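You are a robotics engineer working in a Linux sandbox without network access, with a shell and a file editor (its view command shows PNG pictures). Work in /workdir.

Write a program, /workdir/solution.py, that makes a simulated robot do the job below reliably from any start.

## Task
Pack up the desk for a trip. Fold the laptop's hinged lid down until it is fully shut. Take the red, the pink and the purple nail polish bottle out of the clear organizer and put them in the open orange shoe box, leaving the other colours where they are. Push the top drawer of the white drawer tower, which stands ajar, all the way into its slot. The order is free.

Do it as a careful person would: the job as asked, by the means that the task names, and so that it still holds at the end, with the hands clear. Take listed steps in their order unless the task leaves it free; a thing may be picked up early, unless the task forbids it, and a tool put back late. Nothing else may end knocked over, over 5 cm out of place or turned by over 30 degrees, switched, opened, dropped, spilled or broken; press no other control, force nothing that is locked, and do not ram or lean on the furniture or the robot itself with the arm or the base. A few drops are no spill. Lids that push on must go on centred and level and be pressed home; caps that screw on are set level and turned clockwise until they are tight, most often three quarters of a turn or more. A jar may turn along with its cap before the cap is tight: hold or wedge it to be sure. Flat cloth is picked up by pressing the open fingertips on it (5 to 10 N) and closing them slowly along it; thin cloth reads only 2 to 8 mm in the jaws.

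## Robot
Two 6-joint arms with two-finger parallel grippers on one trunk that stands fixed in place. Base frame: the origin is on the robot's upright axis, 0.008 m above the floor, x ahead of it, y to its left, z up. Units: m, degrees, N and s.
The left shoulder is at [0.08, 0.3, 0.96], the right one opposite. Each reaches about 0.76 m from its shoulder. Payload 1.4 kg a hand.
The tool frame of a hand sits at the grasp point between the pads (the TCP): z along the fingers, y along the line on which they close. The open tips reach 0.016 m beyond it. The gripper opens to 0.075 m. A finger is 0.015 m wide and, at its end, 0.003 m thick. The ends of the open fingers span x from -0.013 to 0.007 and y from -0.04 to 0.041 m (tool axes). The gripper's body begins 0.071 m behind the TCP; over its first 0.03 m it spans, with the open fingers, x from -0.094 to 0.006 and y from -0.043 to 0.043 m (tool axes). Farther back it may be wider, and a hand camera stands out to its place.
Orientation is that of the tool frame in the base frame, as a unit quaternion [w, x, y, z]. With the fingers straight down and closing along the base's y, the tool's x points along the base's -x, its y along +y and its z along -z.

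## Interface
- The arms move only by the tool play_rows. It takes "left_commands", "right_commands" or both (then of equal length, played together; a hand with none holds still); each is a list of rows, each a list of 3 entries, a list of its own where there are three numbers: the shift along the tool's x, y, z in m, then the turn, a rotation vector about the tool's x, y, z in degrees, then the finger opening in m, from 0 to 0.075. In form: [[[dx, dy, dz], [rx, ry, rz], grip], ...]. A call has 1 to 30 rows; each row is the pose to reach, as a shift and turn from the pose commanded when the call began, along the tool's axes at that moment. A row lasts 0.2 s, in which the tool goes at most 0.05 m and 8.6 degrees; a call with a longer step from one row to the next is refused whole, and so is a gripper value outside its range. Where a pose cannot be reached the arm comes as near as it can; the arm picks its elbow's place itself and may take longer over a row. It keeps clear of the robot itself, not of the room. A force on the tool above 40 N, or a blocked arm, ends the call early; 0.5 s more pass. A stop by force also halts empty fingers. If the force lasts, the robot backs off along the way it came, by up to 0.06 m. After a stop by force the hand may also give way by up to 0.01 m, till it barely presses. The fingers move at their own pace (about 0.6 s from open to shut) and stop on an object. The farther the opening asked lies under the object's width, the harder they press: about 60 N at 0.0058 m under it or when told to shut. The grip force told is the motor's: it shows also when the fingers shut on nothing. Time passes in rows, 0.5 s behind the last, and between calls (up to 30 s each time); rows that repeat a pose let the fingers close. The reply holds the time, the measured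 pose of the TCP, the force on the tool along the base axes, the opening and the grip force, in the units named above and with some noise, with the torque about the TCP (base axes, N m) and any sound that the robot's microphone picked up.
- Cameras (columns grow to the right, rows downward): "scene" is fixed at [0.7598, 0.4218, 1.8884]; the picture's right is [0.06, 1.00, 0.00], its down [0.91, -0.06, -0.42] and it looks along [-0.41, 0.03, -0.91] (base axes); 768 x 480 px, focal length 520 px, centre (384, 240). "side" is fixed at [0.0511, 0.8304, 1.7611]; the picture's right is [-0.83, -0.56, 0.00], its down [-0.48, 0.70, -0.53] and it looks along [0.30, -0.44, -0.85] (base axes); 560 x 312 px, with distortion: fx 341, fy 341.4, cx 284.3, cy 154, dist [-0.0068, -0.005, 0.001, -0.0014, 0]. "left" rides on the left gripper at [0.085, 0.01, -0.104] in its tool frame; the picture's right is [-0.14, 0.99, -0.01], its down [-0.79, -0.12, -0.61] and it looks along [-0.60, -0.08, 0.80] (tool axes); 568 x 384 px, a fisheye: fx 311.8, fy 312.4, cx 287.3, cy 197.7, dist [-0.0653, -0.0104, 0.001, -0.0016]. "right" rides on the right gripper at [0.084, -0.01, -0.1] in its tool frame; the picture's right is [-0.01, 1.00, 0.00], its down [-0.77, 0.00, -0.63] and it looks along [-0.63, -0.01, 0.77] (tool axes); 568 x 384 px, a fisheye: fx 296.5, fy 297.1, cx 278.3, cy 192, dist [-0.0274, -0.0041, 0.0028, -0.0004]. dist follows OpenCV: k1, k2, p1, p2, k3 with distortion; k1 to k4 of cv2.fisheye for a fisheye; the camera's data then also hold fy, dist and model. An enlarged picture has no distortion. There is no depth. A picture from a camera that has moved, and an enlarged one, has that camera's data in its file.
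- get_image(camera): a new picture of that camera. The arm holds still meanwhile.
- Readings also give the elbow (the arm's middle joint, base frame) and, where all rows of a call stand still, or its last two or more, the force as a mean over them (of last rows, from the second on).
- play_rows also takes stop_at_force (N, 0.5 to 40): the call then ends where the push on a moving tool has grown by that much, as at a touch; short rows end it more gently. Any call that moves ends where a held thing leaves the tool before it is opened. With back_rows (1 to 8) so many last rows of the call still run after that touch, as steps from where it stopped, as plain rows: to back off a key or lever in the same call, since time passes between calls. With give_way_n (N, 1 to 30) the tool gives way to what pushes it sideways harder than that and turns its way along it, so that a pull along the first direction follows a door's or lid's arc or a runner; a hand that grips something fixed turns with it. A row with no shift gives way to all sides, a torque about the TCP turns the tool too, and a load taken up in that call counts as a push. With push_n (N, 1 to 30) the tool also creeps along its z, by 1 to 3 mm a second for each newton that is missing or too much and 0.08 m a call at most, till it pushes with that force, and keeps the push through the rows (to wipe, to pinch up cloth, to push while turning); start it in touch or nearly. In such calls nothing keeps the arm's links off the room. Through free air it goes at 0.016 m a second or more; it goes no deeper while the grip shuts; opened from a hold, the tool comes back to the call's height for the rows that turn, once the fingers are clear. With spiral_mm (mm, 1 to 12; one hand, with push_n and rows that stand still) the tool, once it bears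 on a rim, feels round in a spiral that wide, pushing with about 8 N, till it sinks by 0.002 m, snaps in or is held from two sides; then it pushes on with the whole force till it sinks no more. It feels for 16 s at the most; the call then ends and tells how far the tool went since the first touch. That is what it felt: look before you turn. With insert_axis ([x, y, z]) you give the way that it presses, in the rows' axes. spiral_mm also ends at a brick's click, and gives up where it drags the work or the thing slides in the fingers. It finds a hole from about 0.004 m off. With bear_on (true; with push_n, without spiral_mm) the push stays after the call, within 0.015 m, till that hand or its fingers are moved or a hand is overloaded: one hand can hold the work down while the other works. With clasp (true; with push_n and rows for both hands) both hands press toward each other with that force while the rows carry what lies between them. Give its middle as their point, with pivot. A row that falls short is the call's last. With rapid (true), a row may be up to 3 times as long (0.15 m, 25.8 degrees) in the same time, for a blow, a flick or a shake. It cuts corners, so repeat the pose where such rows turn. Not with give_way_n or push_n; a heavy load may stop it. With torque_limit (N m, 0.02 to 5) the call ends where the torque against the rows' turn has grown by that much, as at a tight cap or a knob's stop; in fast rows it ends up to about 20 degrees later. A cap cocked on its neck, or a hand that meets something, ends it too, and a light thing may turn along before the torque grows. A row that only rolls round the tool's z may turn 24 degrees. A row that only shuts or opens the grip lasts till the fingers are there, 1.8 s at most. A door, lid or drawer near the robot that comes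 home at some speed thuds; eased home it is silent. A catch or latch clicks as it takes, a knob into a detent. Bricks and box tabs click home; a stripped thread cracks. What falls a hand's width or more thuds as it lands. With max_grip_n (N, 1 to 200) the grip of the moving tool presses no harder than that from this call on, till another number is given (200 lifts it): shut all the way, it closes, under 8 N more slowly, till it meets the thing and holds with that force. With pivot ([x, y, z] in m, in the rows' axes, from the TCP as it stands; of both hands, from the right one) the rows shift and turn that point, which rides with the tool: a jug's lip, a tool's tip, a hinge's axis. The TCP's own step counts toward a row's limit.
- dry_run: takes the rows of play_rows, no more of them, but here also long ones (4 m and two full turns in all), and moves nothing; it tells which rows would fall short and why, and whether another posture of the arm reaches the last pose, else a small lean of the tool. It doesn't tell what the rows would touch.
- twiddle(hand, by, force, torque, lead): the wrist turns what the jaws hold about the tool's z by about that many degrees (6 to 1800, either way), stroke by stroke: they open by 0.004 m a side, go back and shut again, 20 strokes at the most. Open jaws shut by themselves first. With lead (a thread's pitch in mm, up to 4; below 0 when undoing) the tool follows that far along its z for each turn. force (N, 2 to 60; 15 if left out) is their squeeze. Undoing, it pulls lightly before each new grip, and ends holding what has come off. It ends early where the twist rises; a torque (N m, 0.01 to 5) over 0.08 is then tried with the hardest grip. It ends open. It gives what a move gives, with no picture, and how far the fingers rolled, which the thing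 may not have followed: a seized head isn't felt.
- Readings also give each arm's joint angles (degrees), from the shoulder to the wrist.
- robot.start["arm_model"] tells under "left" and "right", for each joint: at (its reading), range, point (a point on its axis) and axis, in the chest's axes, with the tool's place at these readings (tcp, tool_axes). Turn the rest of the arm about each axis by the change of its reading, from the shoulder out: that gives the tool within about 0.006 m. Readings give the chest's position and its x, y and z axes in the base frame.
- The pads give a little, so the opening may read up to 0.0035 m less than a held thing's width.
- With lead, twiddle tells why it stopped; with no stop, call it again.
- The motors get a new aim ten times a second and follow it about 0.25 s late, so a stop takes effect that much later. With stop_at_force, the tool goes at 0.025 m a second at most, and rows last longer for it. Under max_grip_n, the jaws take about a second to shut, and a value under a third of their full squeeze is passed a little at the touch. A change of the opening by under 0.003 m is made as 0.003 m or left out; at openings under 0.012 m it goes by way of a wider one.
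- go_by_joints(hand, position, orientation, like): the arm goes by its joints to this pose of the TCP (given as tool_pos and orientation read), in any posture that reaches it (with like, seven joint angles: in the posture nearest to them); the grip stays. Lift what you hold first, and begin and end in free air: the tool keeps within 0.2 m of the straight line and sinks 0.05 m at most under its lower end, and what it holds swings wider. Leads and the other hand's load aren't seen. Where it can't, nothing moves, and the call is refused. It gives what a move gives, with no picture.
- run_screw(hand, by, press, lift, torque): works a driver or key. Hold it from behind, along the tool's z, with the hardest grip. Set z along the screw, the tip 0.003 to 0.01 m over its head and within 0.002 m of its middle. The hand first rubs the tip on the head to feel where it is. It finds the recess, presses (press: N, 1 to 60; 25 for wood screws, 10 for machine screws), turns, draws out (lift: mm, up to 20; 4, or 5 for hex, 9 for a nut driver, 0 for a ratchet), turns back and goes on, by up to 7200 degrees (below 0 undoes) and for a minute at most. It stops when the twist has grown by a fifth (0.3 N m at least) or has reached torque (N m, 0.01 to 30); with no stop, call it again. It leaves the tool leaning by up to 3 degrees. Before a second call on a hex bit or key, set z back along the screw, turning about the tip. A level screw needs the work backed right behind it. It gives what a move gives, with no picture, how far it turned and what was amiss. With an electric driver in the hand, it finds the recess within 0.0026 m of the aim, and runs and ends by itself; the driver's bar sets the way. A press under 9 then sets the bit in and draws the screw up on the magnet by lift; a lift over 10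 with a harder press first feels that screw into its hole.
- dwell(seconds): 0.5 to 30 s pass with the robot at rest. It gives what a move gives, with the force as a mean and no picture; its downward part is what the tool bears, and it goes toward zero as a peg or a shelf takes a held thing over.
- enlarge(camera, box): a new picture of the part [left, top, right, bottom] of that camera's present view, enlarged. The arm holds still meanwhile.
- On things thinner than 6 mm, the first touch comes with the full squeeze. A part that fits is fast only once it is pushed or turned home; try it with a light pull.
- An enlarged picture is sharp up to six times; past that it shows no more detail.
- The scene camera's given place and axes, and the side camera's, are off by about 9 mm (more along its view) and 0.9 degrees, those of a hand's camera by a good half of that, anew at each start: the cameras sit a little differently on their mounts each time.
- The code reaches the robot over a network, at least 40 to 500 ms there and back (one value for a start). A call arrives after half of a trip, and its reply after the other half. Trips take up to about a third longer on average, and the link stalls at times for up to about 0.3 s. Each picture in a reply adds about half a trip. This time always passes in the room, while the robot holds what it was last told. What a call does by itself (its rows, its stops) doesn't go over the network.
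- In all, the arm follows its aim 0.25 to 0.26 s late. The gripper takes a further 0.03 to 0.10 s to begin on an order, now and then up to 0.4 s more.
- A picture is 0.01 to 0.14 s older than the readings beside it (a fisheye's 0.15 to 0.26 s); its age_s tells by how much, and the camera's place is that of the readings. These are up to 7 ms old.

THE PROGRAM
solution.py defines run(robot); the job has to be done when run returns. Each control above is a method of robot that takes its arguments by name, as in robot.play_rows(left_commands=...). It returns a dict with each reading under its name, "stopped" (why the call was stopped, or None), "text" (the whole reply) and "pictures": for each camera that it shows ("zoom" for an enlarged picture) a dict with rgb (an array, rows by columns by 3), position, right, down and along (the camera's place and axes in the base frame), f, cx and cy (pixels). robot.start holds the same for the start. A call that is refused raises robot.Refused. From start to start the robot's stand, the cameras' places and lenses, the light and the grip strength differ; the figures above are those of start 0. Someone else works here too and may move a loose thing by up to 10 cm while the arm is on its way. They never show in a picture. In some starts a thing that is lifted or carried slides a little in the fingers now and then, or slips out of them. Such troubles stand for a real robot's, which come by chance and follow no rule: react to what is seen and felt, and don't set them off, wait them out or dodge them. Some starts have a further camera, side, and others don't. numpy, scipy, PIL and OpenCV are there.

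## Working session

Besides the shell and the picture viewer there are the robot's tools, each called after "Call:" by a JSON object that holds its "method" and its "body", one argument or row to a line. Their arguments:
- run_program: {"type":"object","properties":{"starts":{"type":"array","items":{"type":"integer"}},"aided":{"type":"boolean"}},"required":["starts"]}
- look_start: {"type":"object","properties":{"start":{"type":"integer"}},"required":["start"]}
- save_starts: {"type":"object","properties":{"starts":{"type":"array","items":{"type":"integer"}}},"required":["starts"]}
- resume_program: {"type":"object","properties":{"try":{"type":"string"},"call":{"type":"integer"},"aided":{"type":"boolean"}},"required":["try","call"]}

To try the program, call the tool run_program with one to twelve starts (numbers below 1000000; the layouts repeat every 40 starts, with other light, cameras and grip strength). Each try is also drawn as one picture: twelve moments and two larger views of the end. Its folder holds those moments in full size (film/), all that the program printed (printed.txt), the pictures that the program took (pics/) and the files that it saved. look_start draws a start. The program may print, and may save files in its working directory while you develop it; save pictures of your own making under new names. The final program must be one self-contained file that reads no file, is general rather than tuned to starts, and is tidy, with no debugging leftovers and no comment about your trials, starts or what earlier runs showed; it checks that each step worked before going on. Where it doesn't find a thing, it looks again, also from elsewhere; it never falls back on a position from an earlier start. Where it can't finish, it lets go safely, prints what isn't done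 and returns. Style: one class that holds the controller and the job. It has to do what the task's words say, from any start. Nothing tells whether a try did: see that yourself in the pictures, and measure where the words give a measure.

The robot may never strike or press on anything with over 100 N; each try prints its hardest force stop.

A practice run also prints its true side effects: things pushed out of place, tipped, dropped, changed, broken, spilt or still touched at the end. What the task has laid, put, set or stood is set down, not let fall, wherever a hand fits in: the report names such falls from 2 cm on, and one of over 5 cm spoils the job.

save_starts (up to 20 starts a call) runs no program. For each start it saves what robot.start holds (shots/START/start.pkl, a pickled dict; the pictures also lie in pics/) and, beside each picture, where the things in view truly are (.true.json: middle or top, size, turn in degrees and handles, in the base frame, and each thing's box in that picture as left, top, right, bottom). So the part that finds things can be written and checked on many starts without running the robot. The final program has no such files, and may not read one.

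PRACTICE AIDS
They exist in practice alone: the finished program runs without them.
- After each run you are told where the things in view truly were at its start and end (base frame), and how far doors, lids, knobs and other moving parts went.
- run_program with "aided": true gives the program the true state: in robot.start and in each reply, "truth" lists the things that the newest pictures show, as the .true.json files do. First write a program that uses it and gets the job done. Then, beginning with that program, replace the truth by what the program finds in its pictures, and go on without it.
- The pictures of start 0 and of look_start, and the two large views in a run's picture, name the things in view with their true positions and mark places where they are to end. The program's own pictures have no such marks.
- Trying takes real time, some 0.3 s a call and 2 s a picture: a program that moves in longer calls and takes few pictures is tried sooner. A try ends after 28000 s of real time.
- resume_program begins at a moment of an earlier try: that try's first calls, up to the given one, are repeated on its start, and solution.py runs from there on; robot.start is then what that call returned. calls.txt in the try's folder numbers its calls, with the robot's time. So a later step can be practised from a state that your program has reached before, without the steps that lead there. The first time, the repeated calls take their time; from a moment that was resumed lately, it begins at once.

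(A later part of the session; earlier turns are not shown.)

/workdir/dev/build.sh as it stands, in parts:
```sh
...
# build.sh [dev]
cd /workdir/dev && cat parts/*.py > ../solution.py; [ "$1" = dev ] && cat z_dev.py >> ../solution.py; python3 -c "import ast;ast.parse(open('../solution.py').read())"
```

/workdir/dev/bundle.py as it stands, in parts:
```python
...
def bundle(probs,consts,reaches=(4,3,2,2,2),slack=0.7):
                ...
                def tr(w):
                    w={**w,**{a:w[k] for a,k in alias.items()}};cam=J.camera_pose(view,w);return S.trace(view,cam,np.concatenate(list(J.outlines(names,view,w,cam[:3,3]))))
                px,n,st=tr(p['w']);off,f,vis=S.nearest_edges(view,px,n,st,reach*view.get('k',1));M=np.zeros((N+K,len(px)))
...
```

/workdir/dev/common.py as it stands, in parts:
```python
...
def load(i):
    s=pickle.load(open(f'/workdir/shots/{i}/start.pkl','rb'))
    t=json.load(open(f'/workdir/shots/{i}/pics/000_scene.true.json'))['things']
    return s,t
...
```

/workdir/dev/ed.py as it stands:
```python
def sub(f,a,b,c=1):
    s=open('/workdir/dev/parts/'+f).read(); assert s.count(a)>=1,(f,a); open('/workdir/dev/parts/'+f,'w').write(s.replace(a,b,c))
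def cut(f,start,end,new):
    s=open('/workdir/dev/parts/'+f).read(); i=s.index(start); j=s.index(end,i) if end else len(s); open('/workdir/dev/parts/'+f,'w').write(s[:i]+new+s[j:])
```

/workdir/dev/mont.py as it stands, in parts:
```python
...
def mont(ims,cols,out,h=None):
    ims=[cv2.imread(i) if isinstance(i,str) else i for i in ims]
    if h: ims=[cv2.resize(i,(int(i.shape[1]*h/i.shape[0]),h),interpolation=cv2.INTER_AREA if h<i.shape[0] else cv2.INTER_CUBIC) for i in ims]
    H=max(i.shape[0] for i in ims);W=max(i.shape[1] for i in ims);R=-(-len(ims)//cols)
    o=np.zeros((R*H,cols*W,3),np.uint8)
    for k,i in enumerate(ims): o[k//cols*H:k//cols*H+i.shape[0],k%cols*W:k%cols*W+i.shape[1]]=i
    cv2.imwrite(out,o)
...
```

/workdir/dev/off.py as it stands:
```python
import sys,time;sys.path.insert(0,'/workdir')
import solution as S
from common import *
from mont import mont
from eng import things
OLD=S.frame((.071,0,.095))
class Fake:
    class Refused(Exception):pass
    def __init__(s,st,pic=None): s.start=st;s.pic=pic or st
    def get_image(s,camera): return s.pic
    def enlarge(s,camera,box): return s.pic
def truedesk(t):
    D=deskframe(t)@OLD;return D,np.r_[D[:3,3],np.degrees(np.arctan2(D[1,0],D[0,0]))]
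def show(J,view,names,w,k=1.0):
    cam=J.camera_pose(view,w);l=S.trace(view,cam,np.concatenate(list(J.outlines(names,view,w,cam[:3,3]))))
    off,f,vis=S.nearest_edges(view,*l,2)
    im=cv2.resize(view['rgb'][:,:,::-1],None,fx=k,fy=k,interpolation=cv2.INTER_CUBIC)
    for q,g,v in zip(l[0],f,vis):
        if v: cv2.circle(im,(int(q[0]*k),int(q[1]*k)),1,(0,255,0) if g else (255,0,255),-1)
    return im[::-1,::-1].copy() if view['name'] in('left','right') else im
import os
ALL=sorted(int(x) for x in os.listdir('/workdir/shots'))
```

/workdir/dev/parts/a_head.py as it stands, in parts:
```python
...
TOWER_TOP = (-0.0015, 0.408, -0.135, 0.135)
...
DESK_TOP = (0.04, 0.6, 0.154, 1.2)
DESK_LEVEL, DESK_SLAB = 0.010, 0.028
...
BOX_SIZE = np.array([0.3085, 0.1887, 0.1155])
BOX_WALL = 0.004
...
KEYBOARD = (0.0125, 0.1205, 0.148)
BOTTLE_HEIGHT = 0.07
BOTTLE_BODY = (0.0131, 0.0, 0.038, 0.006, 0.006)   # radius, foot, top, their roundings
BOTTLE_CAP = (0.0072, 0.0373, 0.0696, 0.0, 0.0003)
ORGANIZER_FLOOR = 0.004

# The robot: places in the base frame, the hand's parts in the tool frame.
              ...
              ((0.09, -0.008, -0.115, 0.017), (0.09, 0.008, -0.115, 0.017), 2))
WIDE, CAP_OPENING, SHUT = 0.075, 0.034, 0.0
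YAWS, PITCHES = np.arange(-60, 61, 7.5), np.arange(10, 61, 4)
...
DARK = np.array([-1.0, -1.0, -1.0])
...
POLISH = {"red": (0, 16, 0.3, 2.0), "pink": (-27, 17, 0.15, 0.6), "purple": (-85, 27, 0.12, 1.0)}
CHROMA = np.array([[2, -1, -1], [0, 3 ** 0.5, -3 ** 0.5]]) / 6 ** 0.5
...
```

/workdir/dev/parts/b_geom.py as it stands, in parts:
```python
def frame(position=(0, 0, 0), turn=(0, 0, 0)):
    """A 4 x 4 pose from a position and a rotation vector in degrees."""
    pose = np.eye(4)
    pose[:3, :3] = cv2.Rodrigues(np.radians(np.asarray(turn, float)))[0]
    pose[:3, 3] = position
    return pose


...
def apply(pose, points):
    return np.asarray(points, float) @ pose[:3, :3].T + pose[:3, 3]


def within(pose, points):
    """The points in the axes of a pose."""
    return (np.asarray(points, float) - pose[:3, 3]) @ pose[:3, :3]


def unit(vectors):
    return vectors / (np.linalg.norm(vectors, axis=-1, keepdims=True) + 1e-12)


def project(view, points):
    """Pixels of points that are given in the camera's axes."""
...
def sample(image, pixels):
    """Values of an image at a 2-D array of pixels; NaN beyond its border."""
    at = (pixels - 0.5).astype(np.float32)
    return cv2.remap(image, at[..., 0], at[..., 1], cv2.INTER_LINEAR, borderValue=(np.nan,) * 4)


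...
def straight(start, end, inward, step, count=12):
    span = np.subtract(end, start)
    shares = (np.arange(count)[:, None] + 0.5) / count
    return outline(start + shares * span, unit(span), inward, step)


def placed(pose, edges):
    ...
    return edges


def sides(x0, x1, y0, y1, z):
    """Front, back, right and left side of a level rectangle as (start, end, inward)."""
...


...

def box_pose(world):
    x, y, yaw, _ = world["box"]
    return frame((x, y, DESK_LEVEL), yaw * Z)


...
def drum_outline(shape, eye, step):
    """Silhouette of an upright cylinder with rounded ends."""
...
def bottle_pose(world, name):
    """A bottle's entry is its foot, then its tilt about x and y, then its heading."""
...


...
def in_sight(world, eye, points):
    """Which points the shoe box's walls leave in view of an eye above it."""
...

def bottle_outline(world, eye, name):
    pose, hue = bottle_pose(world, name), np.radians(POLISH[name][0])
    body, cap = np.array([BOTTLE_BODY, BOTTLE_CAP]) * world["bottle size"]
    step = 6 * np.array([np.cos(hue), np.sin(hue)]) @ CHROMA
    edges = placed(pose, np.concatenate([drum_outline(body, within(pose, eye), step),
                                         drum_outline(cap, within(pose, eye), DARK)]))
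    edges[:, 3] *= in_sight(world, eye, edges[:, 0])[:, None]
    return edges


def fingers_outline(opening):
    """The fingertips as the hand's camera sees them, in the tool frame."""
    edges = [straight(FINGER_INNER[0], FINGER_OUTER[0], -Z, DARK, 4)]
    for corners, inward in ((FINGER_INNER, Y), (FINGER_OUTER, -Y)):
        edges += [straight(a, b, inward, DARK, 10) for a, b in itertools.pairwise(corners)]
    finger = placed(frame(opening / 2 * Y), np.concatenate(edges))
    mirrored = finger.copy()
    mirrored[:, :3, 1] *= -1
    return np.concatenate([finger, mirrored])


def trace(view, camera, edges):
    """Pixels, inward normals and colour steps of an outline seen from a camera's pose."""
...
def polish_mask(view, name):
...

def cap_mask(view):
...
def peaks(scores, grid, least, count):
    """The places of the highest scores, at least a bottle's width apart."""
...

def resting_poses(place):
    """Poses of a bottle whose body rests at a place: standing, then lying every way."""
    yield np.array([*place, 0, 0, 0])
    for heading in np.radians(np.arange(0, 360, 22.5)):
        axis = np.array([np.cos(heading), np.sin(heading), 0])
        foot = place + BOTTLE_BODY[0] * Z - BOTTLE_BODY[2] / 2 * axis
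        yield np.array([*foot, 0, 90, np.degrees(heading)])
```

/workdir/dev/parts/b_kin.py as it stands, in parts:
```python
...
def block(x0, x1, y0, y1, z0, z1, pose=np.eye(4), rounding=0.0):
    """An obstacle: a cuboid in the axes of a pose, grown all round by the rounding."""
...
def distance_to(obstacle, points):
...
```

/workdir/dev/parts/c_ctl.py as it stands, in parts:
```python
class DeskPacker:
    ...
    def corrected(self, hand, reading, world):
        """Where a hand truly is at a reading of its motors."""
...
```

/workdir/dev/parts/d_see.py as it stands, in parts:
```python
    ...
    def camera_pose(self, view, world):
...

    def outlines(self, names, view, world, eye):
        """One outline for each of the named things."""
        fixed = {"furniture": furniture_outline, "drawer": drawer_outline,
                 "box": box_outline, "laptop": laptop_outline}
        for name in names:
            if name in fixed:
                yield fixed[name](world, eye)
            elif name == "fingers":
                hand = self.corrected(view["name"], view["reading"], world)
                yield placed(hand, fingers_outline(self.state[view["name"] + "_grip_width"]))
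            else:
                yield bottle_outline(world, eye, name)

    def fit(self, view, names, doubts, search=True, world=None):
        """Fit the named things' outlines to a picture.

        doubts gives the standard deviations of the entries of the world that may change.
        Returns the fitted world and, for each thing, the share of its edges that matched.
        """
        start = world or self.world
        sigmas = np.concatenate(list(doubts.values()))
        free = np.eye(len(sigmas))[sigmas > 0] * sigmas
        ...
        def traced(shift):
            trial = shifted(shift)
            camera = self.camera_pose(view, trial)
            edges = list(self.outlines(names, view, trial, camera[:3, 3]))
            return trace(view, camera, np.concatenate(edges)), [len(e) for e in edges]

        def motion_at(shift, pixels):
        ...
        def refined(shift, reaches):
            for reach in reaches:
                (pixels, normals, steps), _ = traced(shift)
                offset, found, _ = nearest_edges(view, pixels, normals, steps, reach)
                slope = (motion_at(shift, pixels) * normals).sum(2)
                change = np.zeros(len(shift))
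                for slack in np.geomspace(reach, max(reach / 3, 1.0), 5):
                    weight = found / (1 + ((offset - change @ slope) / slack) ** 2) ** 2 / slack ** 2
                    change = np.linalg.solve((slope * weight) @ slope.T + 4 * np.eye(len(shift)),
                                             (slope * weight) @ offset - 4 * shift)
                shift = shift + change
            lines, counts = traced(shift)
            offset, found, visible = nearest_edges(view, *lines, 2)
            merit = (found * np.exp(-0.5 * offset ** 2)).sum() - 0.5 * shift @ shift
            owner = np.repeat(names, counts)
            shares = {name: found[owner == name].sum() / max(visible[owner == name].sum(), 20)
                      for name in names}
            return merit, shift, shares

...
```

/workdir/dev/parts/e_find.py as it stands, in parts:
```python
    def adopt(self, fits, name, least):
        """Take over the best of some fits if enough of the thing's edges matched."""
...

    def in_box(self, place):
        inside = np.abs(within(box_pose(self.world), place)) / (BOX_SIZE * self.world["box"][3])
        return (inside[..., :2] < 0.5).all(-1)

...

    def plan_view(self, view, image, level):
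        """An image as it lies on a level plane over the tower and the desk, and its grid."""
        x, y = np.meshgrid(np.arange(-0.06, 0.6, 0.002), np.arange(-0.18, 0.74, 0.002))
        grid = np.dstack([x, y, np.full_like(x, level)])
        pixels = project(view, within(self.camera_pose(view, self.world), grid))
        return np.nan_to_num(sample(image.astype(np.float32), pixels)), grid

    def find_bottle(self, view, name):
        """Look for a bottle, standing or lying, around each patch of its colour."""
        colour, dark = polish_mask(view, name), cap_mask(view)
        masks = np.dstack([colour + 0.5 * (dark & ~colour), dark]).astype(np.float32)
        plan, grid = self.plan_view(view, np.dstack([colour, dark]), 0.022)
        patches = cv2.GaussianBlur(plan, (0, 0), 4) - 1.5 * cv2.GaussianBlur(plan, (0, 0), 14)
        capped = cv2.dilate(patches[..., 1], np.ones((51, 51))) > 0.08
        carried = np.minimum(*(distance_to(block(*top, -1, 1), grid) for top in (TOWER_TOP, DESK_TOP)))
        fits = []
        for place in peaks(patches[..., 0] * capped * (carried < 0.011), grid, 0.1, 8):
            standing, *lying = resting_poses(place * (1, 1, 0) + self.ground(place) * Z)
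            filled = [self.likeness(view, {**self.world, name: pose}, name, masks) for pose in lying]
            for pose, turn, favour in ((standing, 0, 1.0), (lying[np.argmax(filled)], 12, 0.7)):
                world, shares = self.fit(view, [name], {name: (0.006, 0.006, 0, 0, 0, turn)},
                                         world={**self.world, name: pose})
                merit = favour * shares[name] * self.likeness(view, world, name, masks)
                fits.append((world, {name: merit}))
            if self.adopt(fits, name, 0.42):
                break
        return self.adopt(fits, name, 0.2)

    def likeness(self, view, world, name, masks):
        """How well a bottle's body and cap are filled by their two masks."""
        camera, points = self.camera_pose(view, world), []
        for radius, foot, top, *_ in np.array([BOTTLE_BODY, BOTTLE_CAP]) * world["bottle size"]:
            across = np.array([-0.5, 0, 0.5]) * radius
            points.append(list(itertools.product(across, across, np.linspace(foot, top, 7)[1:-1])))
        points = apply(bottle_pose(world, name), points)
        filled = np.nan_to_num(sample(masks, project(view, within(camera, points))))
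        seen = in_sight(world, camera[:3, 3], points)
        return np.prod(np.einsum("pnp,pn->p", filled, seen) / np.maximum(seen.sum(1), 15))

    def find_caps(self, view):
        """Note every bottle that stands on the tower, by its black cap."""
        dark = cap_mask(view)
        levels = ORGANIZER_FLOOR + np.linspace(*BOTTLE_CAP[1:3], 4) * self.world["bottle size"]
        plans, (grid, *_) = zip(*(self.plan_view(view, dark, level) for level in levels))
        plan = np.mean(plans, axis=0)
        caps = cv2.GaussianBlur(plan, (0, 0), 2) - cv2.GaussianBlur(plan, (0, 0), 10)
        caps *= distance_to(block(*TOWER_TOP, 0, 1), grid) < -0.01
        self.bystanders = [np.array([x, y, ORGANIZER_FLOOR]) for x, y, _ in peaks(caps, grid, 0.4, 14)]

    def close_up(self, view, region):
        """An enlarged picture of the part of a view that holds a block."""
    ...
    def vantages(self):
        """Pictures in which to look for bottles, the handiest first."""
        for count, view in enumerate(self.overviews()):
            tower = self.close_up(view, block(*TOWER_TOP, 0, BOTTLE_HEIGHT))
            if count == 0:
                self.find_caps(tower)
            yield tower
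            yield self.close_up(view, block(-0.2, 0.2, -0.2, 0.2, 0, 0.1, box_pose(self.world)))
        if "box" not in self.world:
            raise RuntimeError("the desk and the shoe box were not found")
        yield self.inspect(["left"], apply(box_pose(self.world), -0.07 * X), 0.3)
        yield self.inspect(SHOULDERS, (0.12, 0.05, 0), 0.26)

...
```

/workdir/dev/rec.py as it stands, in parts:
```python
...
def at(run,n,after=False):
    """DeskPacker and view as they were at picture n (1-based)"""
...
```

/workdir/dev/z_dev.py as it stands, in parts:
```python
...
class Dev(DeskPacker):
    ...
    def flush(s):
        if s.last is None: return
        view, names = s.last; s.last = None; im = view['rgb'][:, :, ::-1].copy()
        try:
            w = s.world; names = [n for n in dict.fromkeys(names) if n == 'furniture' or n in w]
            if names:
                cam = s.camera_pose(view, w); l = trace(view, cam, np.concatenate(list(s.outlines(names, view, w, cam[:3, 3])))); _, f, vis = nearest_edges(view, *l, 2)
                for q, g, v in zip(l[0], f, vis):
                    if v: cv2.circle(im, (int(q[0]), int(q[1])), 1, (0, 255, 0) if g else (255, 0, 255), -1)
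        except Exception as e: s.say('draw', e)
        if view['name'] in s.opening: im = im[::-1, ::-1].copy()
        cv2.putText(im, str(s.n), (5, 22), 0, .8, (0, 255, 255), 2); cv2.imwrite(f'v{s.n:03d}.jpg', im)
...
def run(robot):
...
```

View /workdir/dev/m.png

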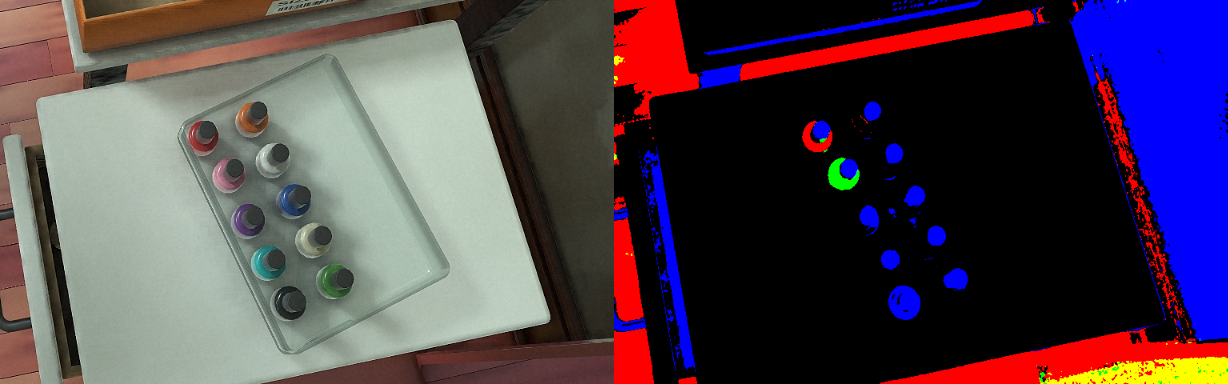

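```bash
cd /workdir/dev && cat > t3.py <<'E'
from rec import *
for i in ALL:
    s,t=load(i);D,d=truedesk(t);Di=np.linalg.inv(D)
    o=[x for x in t if 'organ' in x['name']];b=[x for x in t if 'polish' in x['name']]
    if o and len(b)==10:
        o=o[0];P=ap(Di,[x['centre'] for x in b]);c=ap(Di,o['centre']);yaw=[v for k,v in o.items() if 'turn' in k or 'yaw' in k][0]-d[3]+90
        Q=S.within(S.frame(c,yaw*S.Z),P)
        if i%3==0: print(i,c,round(yaw),np.array(o['size']),np.array(o['foot_top_z'])-d[2],Q.mean(0)[:2],Q.min(0)[:2],Q.max(0)[:2])
E
python3 t3.py; cat t_bot.py | head -30
```

```text
from bundle import *
ims=[]
_ad=S.DeskPacker.adopt
def ad(s,fits,name,least):
    if name in S.POLISH and least<.3: print(name,'up',np.round([f[1][name] for f in fits[::2]],2),'lying',round(max([f[1][name] for k,f in enumerate(fits) if k%2],default=0),2),end=' | ')
    return _ad(s,fits,name,least)
S.DeskPacker.adopt=ad
for n,J,L in logs():
    T=J.world;v=view_of(J,L[0]);w,sh=J.fit(v,['furniture','box'],{'scene':[.008,.008,.012,.8,.8,.8]})
    for e in [e for e in L if e[0][:3] in('tow','org')][:1]+[e for e in L if e[0][:4]=='bot:'][1:4:2]:
        v=view_of(J,e);J.world=w;t0=time.time()
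        if v['name']!='scene': J.world,sh=J.fit(v,['furniture','box'],{v['name']:[.02]*3+[3.5]*3})
        J.world={k:x for k,x in J.world.items() if k not in S.POLISH};J.world['bottle size']=np.ones(1)
        ok=[b for b in S.POLISH if J.find_bottle(v,b)]
        print('\n ',n,e[0],[((J.world[b]-T[b])[:2]*1e3).round(1) for b in ok],J.world['bottle size']-T['bottle size'],round(time.time()-t0,1))
        if v['name']=='scene': J.find_bystanders(v);print('  ',len(J.bystanders),np.array(J.bystanders)[:,:2].round(3).tolist())
```

```bash
cd /workdir/dev && cat > t3.py <<'E'
from rec import *
k=0
for i in ALL:
    s,t=load(i);D,d=truedesk(t);Di=np.linalg.inv(D)
    o=[x for x in t if 'organ' in x['name']];b=[x for x in t if 'polish' in x['name']]
    if o:
        o=o[0];P=ap(Di,[x['centre'] for x in b]);c=ap(Di,o['centre']);yaw=[v for k,v in o.items() if 'turn' in k or 'yaw' in k][0]-d[3]+90
        Q=S.within(S.frame(c,yaw*S.Z),P);k+=1
        if k<16: print(i,len(b),c,round(yaw),np.array(o['size']),np.array(o['foot_top_z'])-d[2],Q.min(0)[:2],Q.max(0)[:2])
print(k)
E
python3 t3.py
```

```text
0 9 [0.231 0.005 0.025] 8 [0.214 0.156 0.05 ] [0.    0.051] [-0.061 -0.069] [-0.011  0.087]
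2 8 [0.217 0.    0.025] 11 [0.208 0.165 0.049] [0.   0.05] [-0.058 -0.032] [-0.011  0.087]
4 9 [ 0.221 -0.009  0.027] -2 [0.206 0.17  0.053] [0.001 0.054] [-0.066 -0.066] [-0.013  0.082]
8 9 [ 0.23  -0.008  0.025] 2 [0.212 0.168 0.049] [0.    0.049] [-0.065 -0.068] [-0.013  0.084]
14 8 [ 0.234 -0.003  0.025] -1 [0.236 0.167 0.05 ] [0.   0.05] [-0.063 -0.076] [-0.011  0.099]
26 8 [0.225 0.    0.024] 7 [0.22  0.172 0.048] [0.    0.048] [-0.069 -0.072] [-0.012  0.091]
27 9 [0.223 0.002 0.027] 6 [0.224 0.16  0.053] [0.001 0.054] [-0.058 -0.073] [-0.012  0.093]
30 9 [0.236 0.007 0.026] 5 [0.205 0.172 0.05 ] [0.    0.051] [-0.062 -0.066] [-0.013  0.084]
37 8 [0.23  0.001 0.025] 0 [0.238 0.16  0.049] [0.    0.049] [-0.061 -0.077] [-0.011  0.094]
40 9 [0.231 0.005 0.025] 8 [0.214 0.156 0.05 ] [0.    0.051] [-0.061 -0.069] [-0.011  0.087]
48 9 [ 0.23  -0.008  0.025] 2 [0.212 0.168 0.049] [0.    0.049] [-0.065 -0.068] [-0.013  0.084]
11
```

```bash
cd /workdir/dev && python3 - <<'E'
from ed import *
sub('a_head.py',"ORGANIZER_FLOOR = 0.004\n","""BOTTLE_BALLS = (((0, 0, 0.013, 0.013), (0, 0, 0.026, 0.013), 2),
                ((0, 0, 0.048, 0.007), (0, 0, 0.063, 0.007), 2))
ORGANIZER_FLOOR, ORGANIZER_RIM = 0.004, 0.05
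""")
sub('a_head.py',"BOTTLE_HEIGHT = 0.07\n","BOTTLE_HEIGHT = 0.07\n")
sub('a_head.py',"WIDE, CAP_OPENING, SHUT = 0.075, 0.034, 0.0","WIDE, SHUT = 0.075, 0.0")
sub('b_geom.py',"def box_pose(",'''def organizer_pose(world):
    x, y, yaw, *_ = world["organizer"]
    return frame((x, y, 0), yaw * Z)


def organizer_outline(world, eye):
    depth, width = world["organizer"][3:] / 2
    rim = sides(-depth, depth, -width, width, ORGANIZER_RIM)
    return placed(organizer_pose(world), np.concatenate([straight(*side, 2 * DARK) for side in rim]))


def box_pose(''')
cut('b_geom.py',"def bottle_outline(","def fingers_outline",'''def bottle_outlines(world, eye, name):
    """The outline of a bottle's body, which goes by the bottle's name, and that of its cap."""
    pose, hue = bottle_pose(world, name), np.radians(POLISH[name][0])
    tint = 6 * np.array([np.cos(hue), np.sin(hue)]) @ CHROMA
    for label, shape, step in ((name, BOTTLE_BODY, tint), ("cap", BOTTLE_CAP, DARK)):
        edges = placed(pose, drum_outline(shape * world["bottle size"], within(pose, eye), step))
        edges[:, 3] *= in_sight(world, eye, edges[:, 0])[:, None]
        yield label, edges


''')
cut('b_geom.py',"def resting_poses(",None,'''def resting_entries(place, tilt):
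    """Entries of a bottle that rests near a place with this tilt, heading every way."""
    near, headings = np.arange(-0.012, 0.013, 0.004), np.arange(0, 360 if tilt else 1, 20)
    entries = np.array(list(itertools.product(near, near, [0], [0], [tilt], headings)))
    entries[:, :3] += place + BOTTLE_BODY[0] * (Z - axes_of(entries))
    return entries


def axes_of(entries):
    tilts, headings = (Rotation.from_rotvec(entries[:, 3:] * part, degrees=True) for part in (X + Y, Z))
    return (headings * tilts).apply(Z)


''')
cut('d_see.py',"    def outlines(","    def fit(",'''    def outlines(self, names, view, world, eye):
        """The outlines of the named things, by name."""
        fixed = {"furniture": furniture_outline, "drawer": drawer_outline, "box": box_outline,
                 "laptop": laptop_outline, "organizer": organizer_outline}
        edges = {}
        for name in names:
            if name in fixed:
                edges[name] = fixed[name](world, eye)
            elif name == "fingers":
                hand = self.corrected(view["name"], view["reading"], world)
                edges[name] = placed(hand, fingers_outline(self.state[view["name"] + "_grip_width"]))
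            else:
                edges.update(bottle_outlines(world, eye, name))
        return edges

''')
sub('d_see.py','''            edges = list(self.outlines(names, view, trial, camera[:3, 3]))
            return trace(view, camera, np.concatenate(edges)), [len(e) for e in edges]
''','''            edges = self.outlines(names, view, trial, camera[:3, 3])
            owners = np.repeat(list(edges), [len(points) for points in edges.values()])
            return trace(view, camera, np.concatenate(list(edges.values()))), owners
''')
sub('d_see.py','lines, counts = traced(shift)','lines, owner = traced(shift)')
sub('d_see.py','            owner = np.repeat(names, counts)\n','')
cut('e_find.py','    def in_box(','    def plan_view','''    def find_organizer(self, view):
        """Find the clear tray by its rim, around the bottles that stand in its front half."""
        x, y, _ = np.median(self.bystanders, axis=0)
        guess = {"organizer": np.array([x + 0.035, y, 0, 0.165, 0.22]), **self.world}
        fit = self.fit(view, ["organizer"], {"organizer": (0.02, 0.02, 8, 0.008, 0.014)}, world=guess)
        return self.adopt([fit], "organizer", 0.6)

    def in_box(self, place):
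        inside = np.abs(within(box_pose(self.world), place)) / (BOX_SIZE * self.world["box"][3])
        return (inside[:2] < 0.5).all()

    def ground(self, place):
        """Height of what a bottle at this place rests on."""
        if place[1] > DESK_TOP[2]:
            return DESK_LEVEL + BOX_WALL * self.in_box(place)
        if "organizer" not in self.world:
            return ORGANIZER_FLOOR / 2
        inside = np.abs(within(organizer_pose(self.world), place))[:2] / self.world["organizer"][3:]
        return ORGANIZER_FLOOR * (inside < 0.5).all()

''')
cut('e_find.py','    def find_bottle(','    def find_caps','''    def find_bottle(self, view, name):
        """Look for a bottle around each patch of its colour: standing, else lying or leaning."""
        colour, dark = polish_mask(view, name), cap_mask(view)
        masks = np.dstack([colour + 0.5 * (dark & ~colour), dark]).astype(np.float32)
        plan, grid = self.plan_view(view, np.dstack([colour, dark]), 0.022)
        patches = cv2.GaussianBlur(plan, (0, 0), 4) - 1.5 * cv2.GaussianBlur(plan, (0, 0), 14)
        capped = cv2.dilate(patches[..., 1], np.ones((51, 51))) > 0.08
        overhang = np.minimum(*(distance_to(block(*top, -1, 1), grid) for top in (TOWER_TOP, DESK_TOP)))
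        scores = patches[..., 0] - 20 * overhang.clip(-0.025, 0)
        scores *= capped & (overhang < 0.011) & (patches[..., 0] > 0.08)
        fits = []
        for place, tilt in itertools.product(peaks(scores, grid, 0.08, 6), (0, 90, 60, 30)):
            entries = resting_entries(place * (X + Y) + self.ground(place) * Z, tilt)
            filled = self.likeness(view, entries, masks)
            if filled.max() > 0.4:
                doubt = 0.003, 0.003, 0.001, 0, 10 * (0 < tilt < 90), 10 * (tilt > 0)
                world, shares = self.fit(view, [name], {name: doubt},
                                         world={**self.world, name: entries[filled.argmax()]})
                merit = shares[name] * self.likeness(view, world[name][None], masks)[0]
                fits.append((world, {name: merit * {0: 1.0, 90: 0.6}.get(tilt, 0.52)}))
                if self.adopt(fits, name, 0.5):
                    break
        return self.adopt(fits, name, 0.2)

    def likeness(self, view, entries, masks):
        """How well the body and the cap of each of these bottles are filled by their masks."""
        camera, axes, likeness = self.camera_pose(view, self.world), axes_of(entries), 1.0
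        spread = np.array(list(itertools.product((-0.4, 0.4), repeat=3)))
        for part, shape in enumerate((BOTTLE_BODY, BOTTLE_CAP)):
            radius, foot, top, *_ = shape * self.world["bottle size"]
            heights = np.linspace(foot + 0.7 * radius, top - 0.7 * radius, 4).repeat(8)[:, None]
            points = entries[:, None, :3] + heights * axes[:, None] + radius * np.tile(spread, (4, 1))
            filled = np.nan_to_num(sample(masks, project(view, within(camera, points))))[..., part]
            seen = in_sight(self.world, camera[:3, 3], points)
            likeness = likeness * (filled * seen).sum(1) / np.maximum(seen.sum(1), 10)
        return likeness

''')
sub('e_find.py','''            if count == 0:
                self.find_caps(tower)
''','''            if count == 0 and self.find_caps(tower):
                self.find_organizer(tower)
''')
sub('e_find.py',"peaks(caps, grid, 0.4, 14)]\n","peaks(caps, grid, 0.4, 14)]\n        return bool(self.bystanders)\n")
for f in ('z_dev.py','off.py','bundle.py'):
    s=open(f).read()
    s=s.replace("np.concatenate(list(s.outlines(names, view, w, cam[:3, 3])))","np.concatenate([e for n in names for e in s.outlines([n], view, w, cam[:3, 3]).values()])").replace("np.concatenate(list(J.outlines(names,view,w,cam[:3,3])))","np.concatenate([e for n in names for e in J.outlines([n],view,w,cam[:3,3]).values()])")
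    open(f,'w').write(s)
E
sed -i 's/^WIDE, SHUT = 0.075, 0.0/WIDE, SHUT = 0.075, 0.0\nCAP_OPENING = 0.034/' parts/a_head.py; ./build.sh
cat > t4.py <<'E'
from rec import *
import glob,re,sys
from multiprocessing import Pool
def job(run):
    R=pickle.load(open(run+'/rec.pkl','rb'));cases=[];n=0;out=[];ims=[]
    for l in open(run+'/log.txt'):
        m=re.search(r'pic (\d+)',l)
        if m: n=int(m[1])
        m=re.search(r'adopt (red|pink|purple)',l)
        if m and not R[n-1][5] and (n,m[1]) not in cases: cases.append((n,m[1]))
    for n,name in cases:
        J,v=at(R,n,True);old=J.world.get(name);F=[];ad=J.adopt
        J.adopt=lambda fits,nm,least:(F.__setitem__(slice(None),fits),ad(fits,nm,least))[1]
        ok=J.find_bottle(v,name);up=max([f[1][name] for f in F if f[0][name][4]==0],default=0);ly=max([f[1][name] for f in F if f[0][name][4]!=0],default=0)
        out.append((run[-11:],n,v['name'],name,up,ly,ok,J.world.get(name),old))
        if n==2 and name=='purple':
            J.adopt=ad;J.find_caps(v);o=J.find_organizer(v);ims.append(show(J,v,[k for k in ('organizer',*S.POLISH) if k in J.world],J.world))
    return out,ims
if __name__=='__main__':
    res=Pool(4).map(job,[r for p in sys.argv[1:] for r in sorted(glob.glob('/workdir/runs/'+p))]);O=[o for r in res for o in r[0]]
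    for o in O:
        if (o[6] and (o[4]<.4 or o[5]>o[4]-.05)) or (not o[6] and max(o[4:6])>.12): print(*o[:4],round(o[4],2),round(o[5],2),o[7] if o[6] else '-',o[8][:2] if o[8] is not None else '')
    print(len(O),sum(o[6] for o in O));mont([i for r in res for i in r[1]][:12],4,'m.png')
E
nproc; time python3 t4.py '008*' '010*' | ./lg; cat mont.py | head -12
```

```text
2
/008_start0 2 scene red .25 0 [.161 .088 .002] [.165 .085]
/008_start0 2 scene purple .29 0 [.169 .004 .002] [.168 .005]
/008_start0 6 scene red .23 0 [.161 .088 .002] [.164 .085]
/008_start0 6 scene purple .28 0 [.169 .004 .002] [.165 .006]
/008_start0 14 left red .29 .26 [.135 .262 .014] [.136 .263]
/008_start0 16 scene purple .35 0 [.169 .004 .002] [.165 .006]
/008_start0 25 scene purple .33 0 [.165 .005 .002] [.165 .005]
/008_start0 37 scene purple .32 .11 [.124 .3 .014] [.124 .301]
/008_start0 42 scene purple .34 .11 [.124 .3 .014] [.124 .301]
/008_start0 48 scene purple .34 .11 [.124 .3 .014] [.124 .301]
008_start24 16 scene red .23 .26 [.381 .157 .015  90 341.975] [.126 .264]
008_start24 34 scene red .2 .23 [.383 .153 .008  59.849 345.465] [.13 .263]
008_start24 34 scene pink .31 .17 [.416 .09 .002] [.416 .11]
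008_start24 40 scene red .22 .15 [.418 -.005 .002] [.13 .264]
008_start24 40 scene pink .37 .13 [.415 .144 .002] [.125 .224]
/008_start3 9 scene red .2 .08 [.196 .104 .002] [.196 .104]
/008_start3 9 scene purple .37 .09 [.18 .022 .002] [.18 .022]
/008_start3 30 scene pink .35 0 [.149 .302 .014] [.148 .297]
/008_start3 42 scene pink .33 0 [.148 .3 .014] [.148 .297]
008_start31 43 scene purple 0 .5 [.188 .308 .027  90 184.856] [.188 .309]
008_start31 47 scene purple 0 .5 [.188 .308 .027  90 185.096] [.188 .309]
008_start31 52 scene purple 0 .52 [.188 .308 .027  90 184.859] [.188 .309]
010_start24 33 scene red .23 .27 [.381 .154 .015  90 341.271] [.097 .223]
010_start24 33 scene pink .3 .13 [.14 .226 .014] [.138 .226]
/010_start3 2 scene purple .22 .03 [.182 .027 .002] [.18 .022]
/010_start3 9 scene purple .32 0 [.18 .022 .002] [.18 .022]
/010_start3 32 scene pink .37 0 [.156 .302 .014] [.156 .3]
/010_start3 37 scene pink .35 .07 [.156 .302 .014] [.156 .299]
/010_start3 42 scene pink .34 0 [.156 .302 .014] [.156 .299]
/010_start4 31 scene red .13 .08 - [.166 .219]
/010_start5 34 scene red .32 .54 [.163 .307 .027  90 344.902] [.163 .307]
/010_start5 34 scene pink 0 .53 [.146 .304 .027  90 182.239] [.146 .304]
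/010_start5 49 scene red .35 .47 [.165 .307 .02  55.433 344.367] [.163 .307]
/010_start5 49 scene pink 0 .53 [.146 .303 .027  90 182.207] [.146 .304]
216 163
import sys,cv2,numpy as np
def mont(ims,cols,out,h=None):
    ims=[cv2.imread(i) if isinstance(i,str) else i for i in ims]
    if h: ims=[cv2.resize(i,(int(i.shape[1]*h/i.shape[0]),h),interpolation=cv2.INTER_AREA if h<i.shape[0] else cv2.INTER_CUBIC) for i in ims]
    H=max(i.shape[0] for i in ims);W=max(i.shape[1] for i in ims);R=-(-len(ims)//cols)
    o=np.zeros((R*H,cols*W,3),np.uint8)
    for k,i in enumerate(ims): o[k//cols*H:k//cols*H+i.shape[0],k%cols*W:k%cols*W+i.shape[1]]=i
    cv2.imwrite(out,o)
if __name__=='__main__':
    mont(sys.argv[3:],int(sys.argv[1]),'/workdir/dev/m.png',int(sys.argv[2]) or None)
real	1m3.088s
user	2m0.352s
sys	0m4.448s
```

```bash
cd /workdir/dev && python3 -c "
import cv2;i=cv2.imread('m.png');cv2.imwrite('m.png',cv2.resize(i,None,fx=.55,fy=.55,interpolation=cv2.INTER_AREA))"; cat > t2.py <<'E'
from rec import *
ims=[]
for r,n,names in (('008_start0',2,['red','pink','purple']),('010_start3',9,['red','pink','purple']),('008_start24',40,['red','pink']),('010_start24',33,['red','pink'])):
    J,v=at(r,n,True);[J.find_bottle(v,k) for k in names];im=show(J,v,names,J.world,2)
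    m=np.dstack([S.cap_mask(v),S.polish_mask(v,'pink')|S.polish_mask(v,'purple'),S.polish_mask(v,'red')]).astype(np.uint8)*255
    m=cv2.resize(m,None,fx=2,fy=2)
    if n<10:
        c=(2*S.project(v,S.within(J.camera_pose(v,J.world),J.world['pink'][:3]+.03*S.Z))).astype(int);sl=np.s_[max(c[1]-170,0):c[1]+170,c[0]-200:c[0]+200];im=im[sl];m=m[sl]
    ims+=[im,m]
mont(ims,4,'m2.png',340)
E
python3 t2.py
```

```text
(no output)
```

View /workdir/dev/m.png

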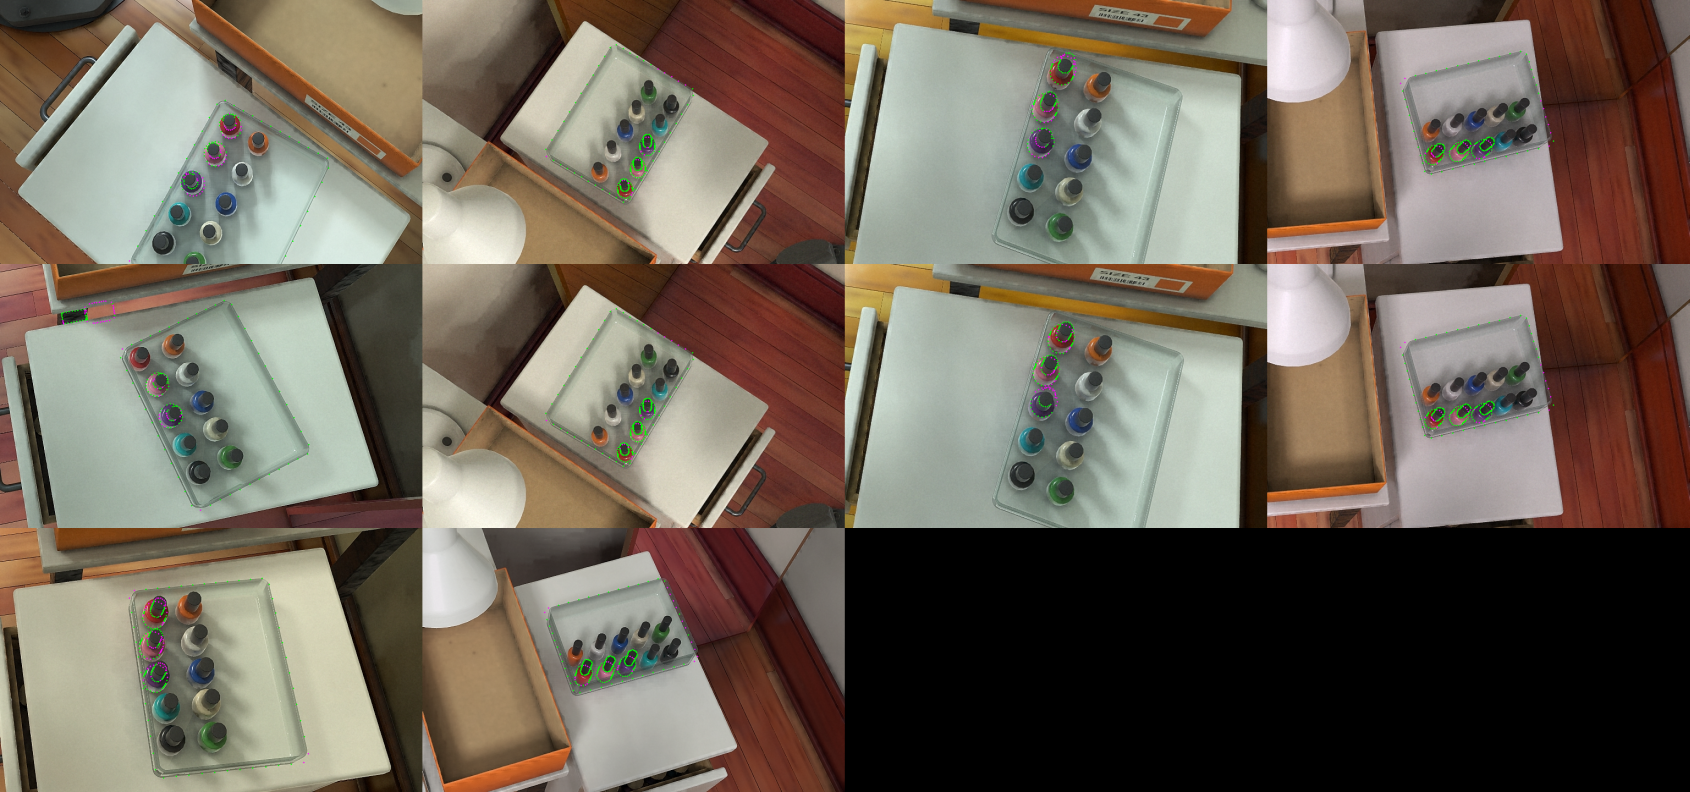

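View /workdir/dev/m2.png

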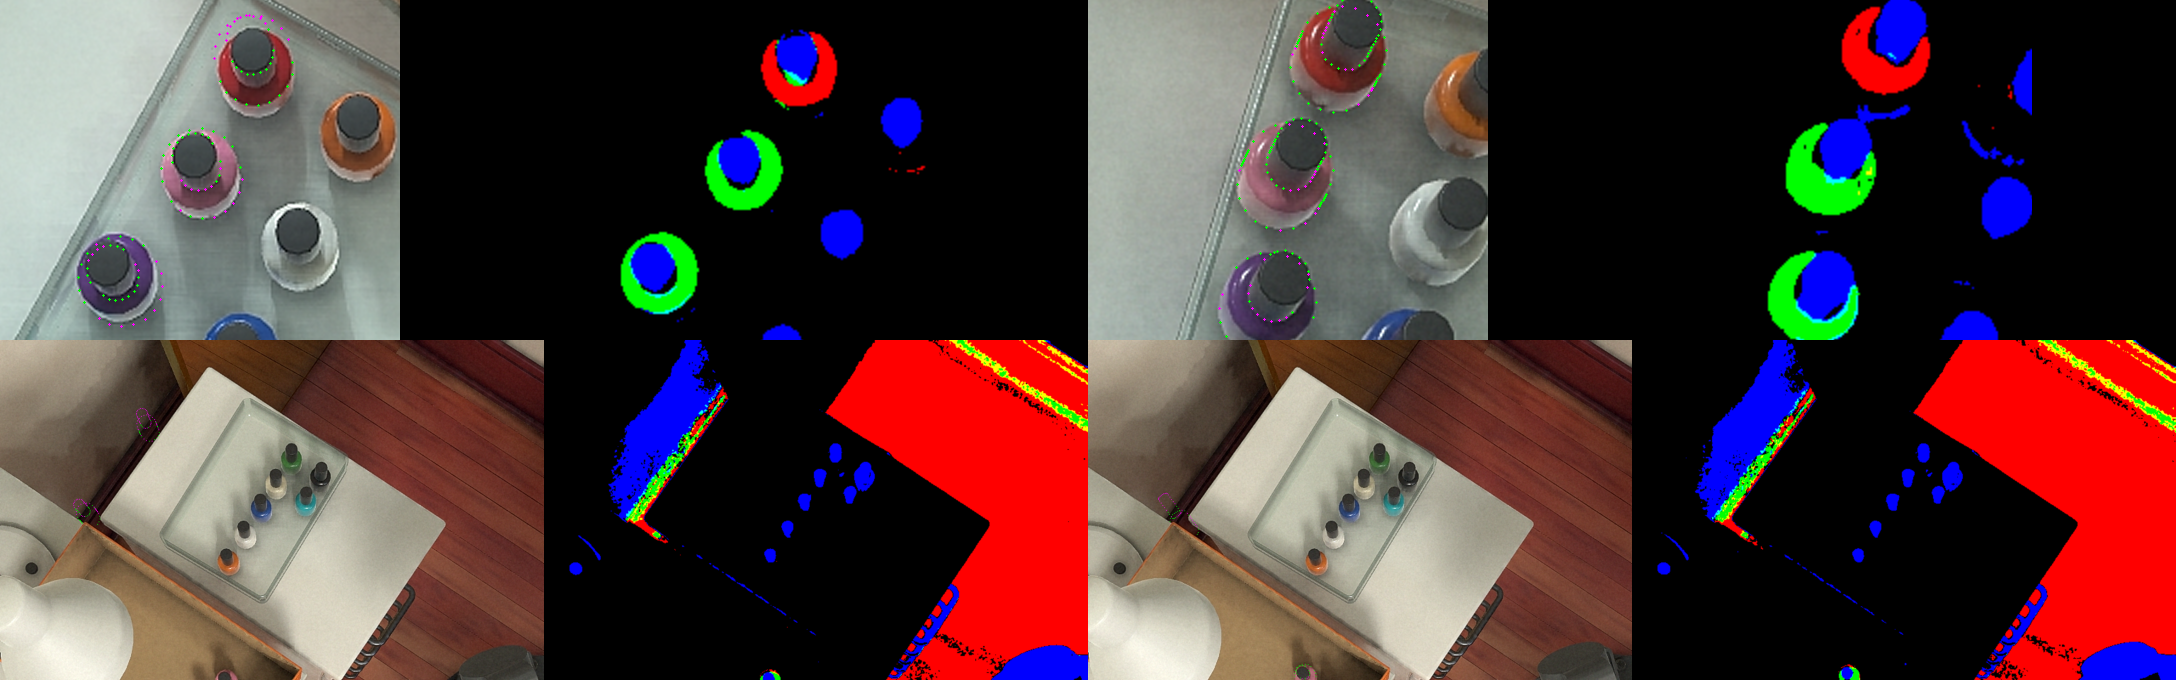

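```bash
cd /workdir/dev && cat > t5.py <<'E'
from rec import *
import glob,re,sys
from multiprocessing import Pool
def shrink(v,f=850):
    if v['name'] in('scene',) and v['f']>f:
        k=f/v['f'];v=dict(v);h,w=v['rgb'].shape[:2];v['rgb']=cv2.resize(v['rgb'],None,fx=k,fy=k,interpolation=cv2.INTER_AREA)
        for n in('f','cx','cy'): v[n]*=k
        v.pop('fy',0);v['log']=cv2.GaussianBlur(np.log(v['rgb'].astype(np.float32)+20),(0,0),.8)
    return v
def job(run):
    R=pickle.load(open(run+'/rec.pkl','rb'));cases=[];n=0;out=[]
    for l in open(run+'/log.txt'):
        m=re.search(r'pic (\d+)',l)
        if m: n=int(m[1])
        m=re.search(r'adopt (red|pink|purple)',l)
        if m and not R[n-1][5] and (n,m[1]) not in cases: cases.append((n,m[1]))
    for n,name in cases:
        J,v=at(R,n,True);v=shrink(v);old=J.world.get(name);F=[];ft=J.fit
        J.adopt=lambda *a:False
        J.fit=lambda *a,**k:(F.append(ft(*a,**k)),F[-1])[1]
        J.find_bottle(v,name);col,dark=S.polish_mask(v,name),S.cap_mask(v);masks=np.dstack([col+.5*(dark&~col),dark]).astype(np.float32);cam=J.camera_pose(v,J.world)
        for w,sh in F:
            e=w[name];P=S.bottle_pose(w,name);c=S.apply(P,.019*S.Z);d=S.unit(c-cam[:3,3]);a=S.unit(np.cross(d,S.Y));b=np.cross(d,a);t=np.linspace(0,6.28,36)[:,None]
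            ring=c+.028*(a*np.cos(t)+b*np.sin(t));r=np.nan_to_num(S.sample(np.dstack([col,dark]).astype(np.float32),S.project(v,S.within(cam,ring))[None]))[0].mean(0)
            true=old is not None and np.linalg.norm((c-S.apply(S.bottle_pose({name:old},name),.019*S.Z))[:2])<.025
            if run.endswith('start1') and name=='red': true=abs(c[1]-.1)<.03
            out.append((run[-11:],n,v['name'],name,true,e[4],sh[name],J.likeness(v,e[None],masks)[0],*r,c))
    return out
if __name__=='__main__':
    res=Pool(2).map(job,[r for p in sys.argv[1:] for r in sorted(glob.glob('/workdir/runs/'+p))]);pickle.dump([o for r in res for o in r],open('t5.pkl','wb'))
E
python3 t5.py '008*' '010*'; cat > t6.py <<'E'
import pickle,numpy as np
O=pickle.load(open('t5.pkl','rb'))
def m(o): return np.sqrt(o[6])*o[7]*max(1-2*o[8],0)
for T in (True,False):
    G={}
    for o in O:
        if o[4]==T: G.setdefault(o[:4],[]).append(o)
    B=sorted([max(g,key=m) for g in G.values()],key=m,reverse=not T);print(T,len(B),np.quantile([m(b) for b in B],[.1,.5,.9]).round(2))
    for b in B[:8]: print(*b[:4],np.round(b[5:10],2).tolist(),b[10][:2].round(2),round(m(b),2))
G={}
for o in O:
    if o[4]: G.setdefault(o[:4],[]).append(o)
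r=[(max([m(o) for o in g if o[5]==0],default=0),max([m(o) for o in g if o[5]==90],default=0),max([m(o) for o in g if o[5] not in(0,90)],default=0),k) for k,g in G.items()]
for x in sorted(r,key=lambda x:x[0]/(max(x[1:3])+1e-3))[:16]: print(np.round(x[:3],2),*x[3])
E
python3 t6.py | ./lg
```

```text
True 155 [.52 .72 .86]
/010_start3 37 scene pink [.0, .86, .34, .0, .0] [.16 .3] .31
008_start24 34 scene pink [33.01, .47, .81, .18, .43] [.42 .08] .36
/010_start3 32 scene pink [.0, .78, .42, .0, .0] [.16 .3] .37
/008_start0 48 scene purple [.0, .78, .43, .0, .05] [.12 .3] .38
/010_start3 42 scene pink [.0, .86, .41, .0, .0] [.16 .3] .38
/008_start0 37 scene purple [.0, .78, .44, .0, .04] [.12 .3] .39
/008_start0 42 scene purple [.0, .78, .44, .0, .05] [.12 .3] .39
010_start24 33 scene pink [.0, .6, .5, .0, .0] [.14 .23] .39
False 63 [.22 .37 .61]
008_start31 47 scene red [61.85, .85, .77, .01, .14] [.37 .16] .7
008_start24 34 scene red [61.15, .7, .83, .03, .17] [.4 .15] .66
/010_start1 2 scene red [.0, .75, .73, .0, .0] [.14 .07] .63
/010_start1 9 scene red [.0, .7, .74, .0, .0] [.14 .07] .62
/010_start1 11 scene red [.0, .7, .73, .0, .0] [.14 .07] .61
008_start31 2 scene red [30.05, .6, .86, .04, .13] [.38 .16] .61
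010_start31 2 scene red [30.05, .6, .86, .04, .13] [.38 .16] .61
008_start24 17 scene red [58.86, .7, .86, .08, .2] [.4 .15] .6
[ .96 .79] 008_start31 43 scene purple
[ .99 .76] 008_start31 47 scene purple
[ .96 .77] 008_start31 52 scene purple
[ .99 .77] /010_start5 34 scene pink
[ .99 .72] /010_start5 49 scene pink
[.38 .9 .92] /010_start5 34 scene red
[.38 .86 .91] /010_start5 49 scene red
[.39 .53 .33] /008_start0 14 left red
[.65 .72 .27] /008_start3 15 left red
[.34 .18 .36] 008_start24 34 scene pink
[.85 .89 .88] 008_start31 19 left red
[.7 .73 .59] /010_start4 29 left purple
[.86 .89 .77] /010_start1 26 left purple
[.89 .91 .66] /010_start4 14 left red
[.83 .84 .56] /008_start3 21 left pink
[.89 .9 .76] 010_start31 18 left red
```

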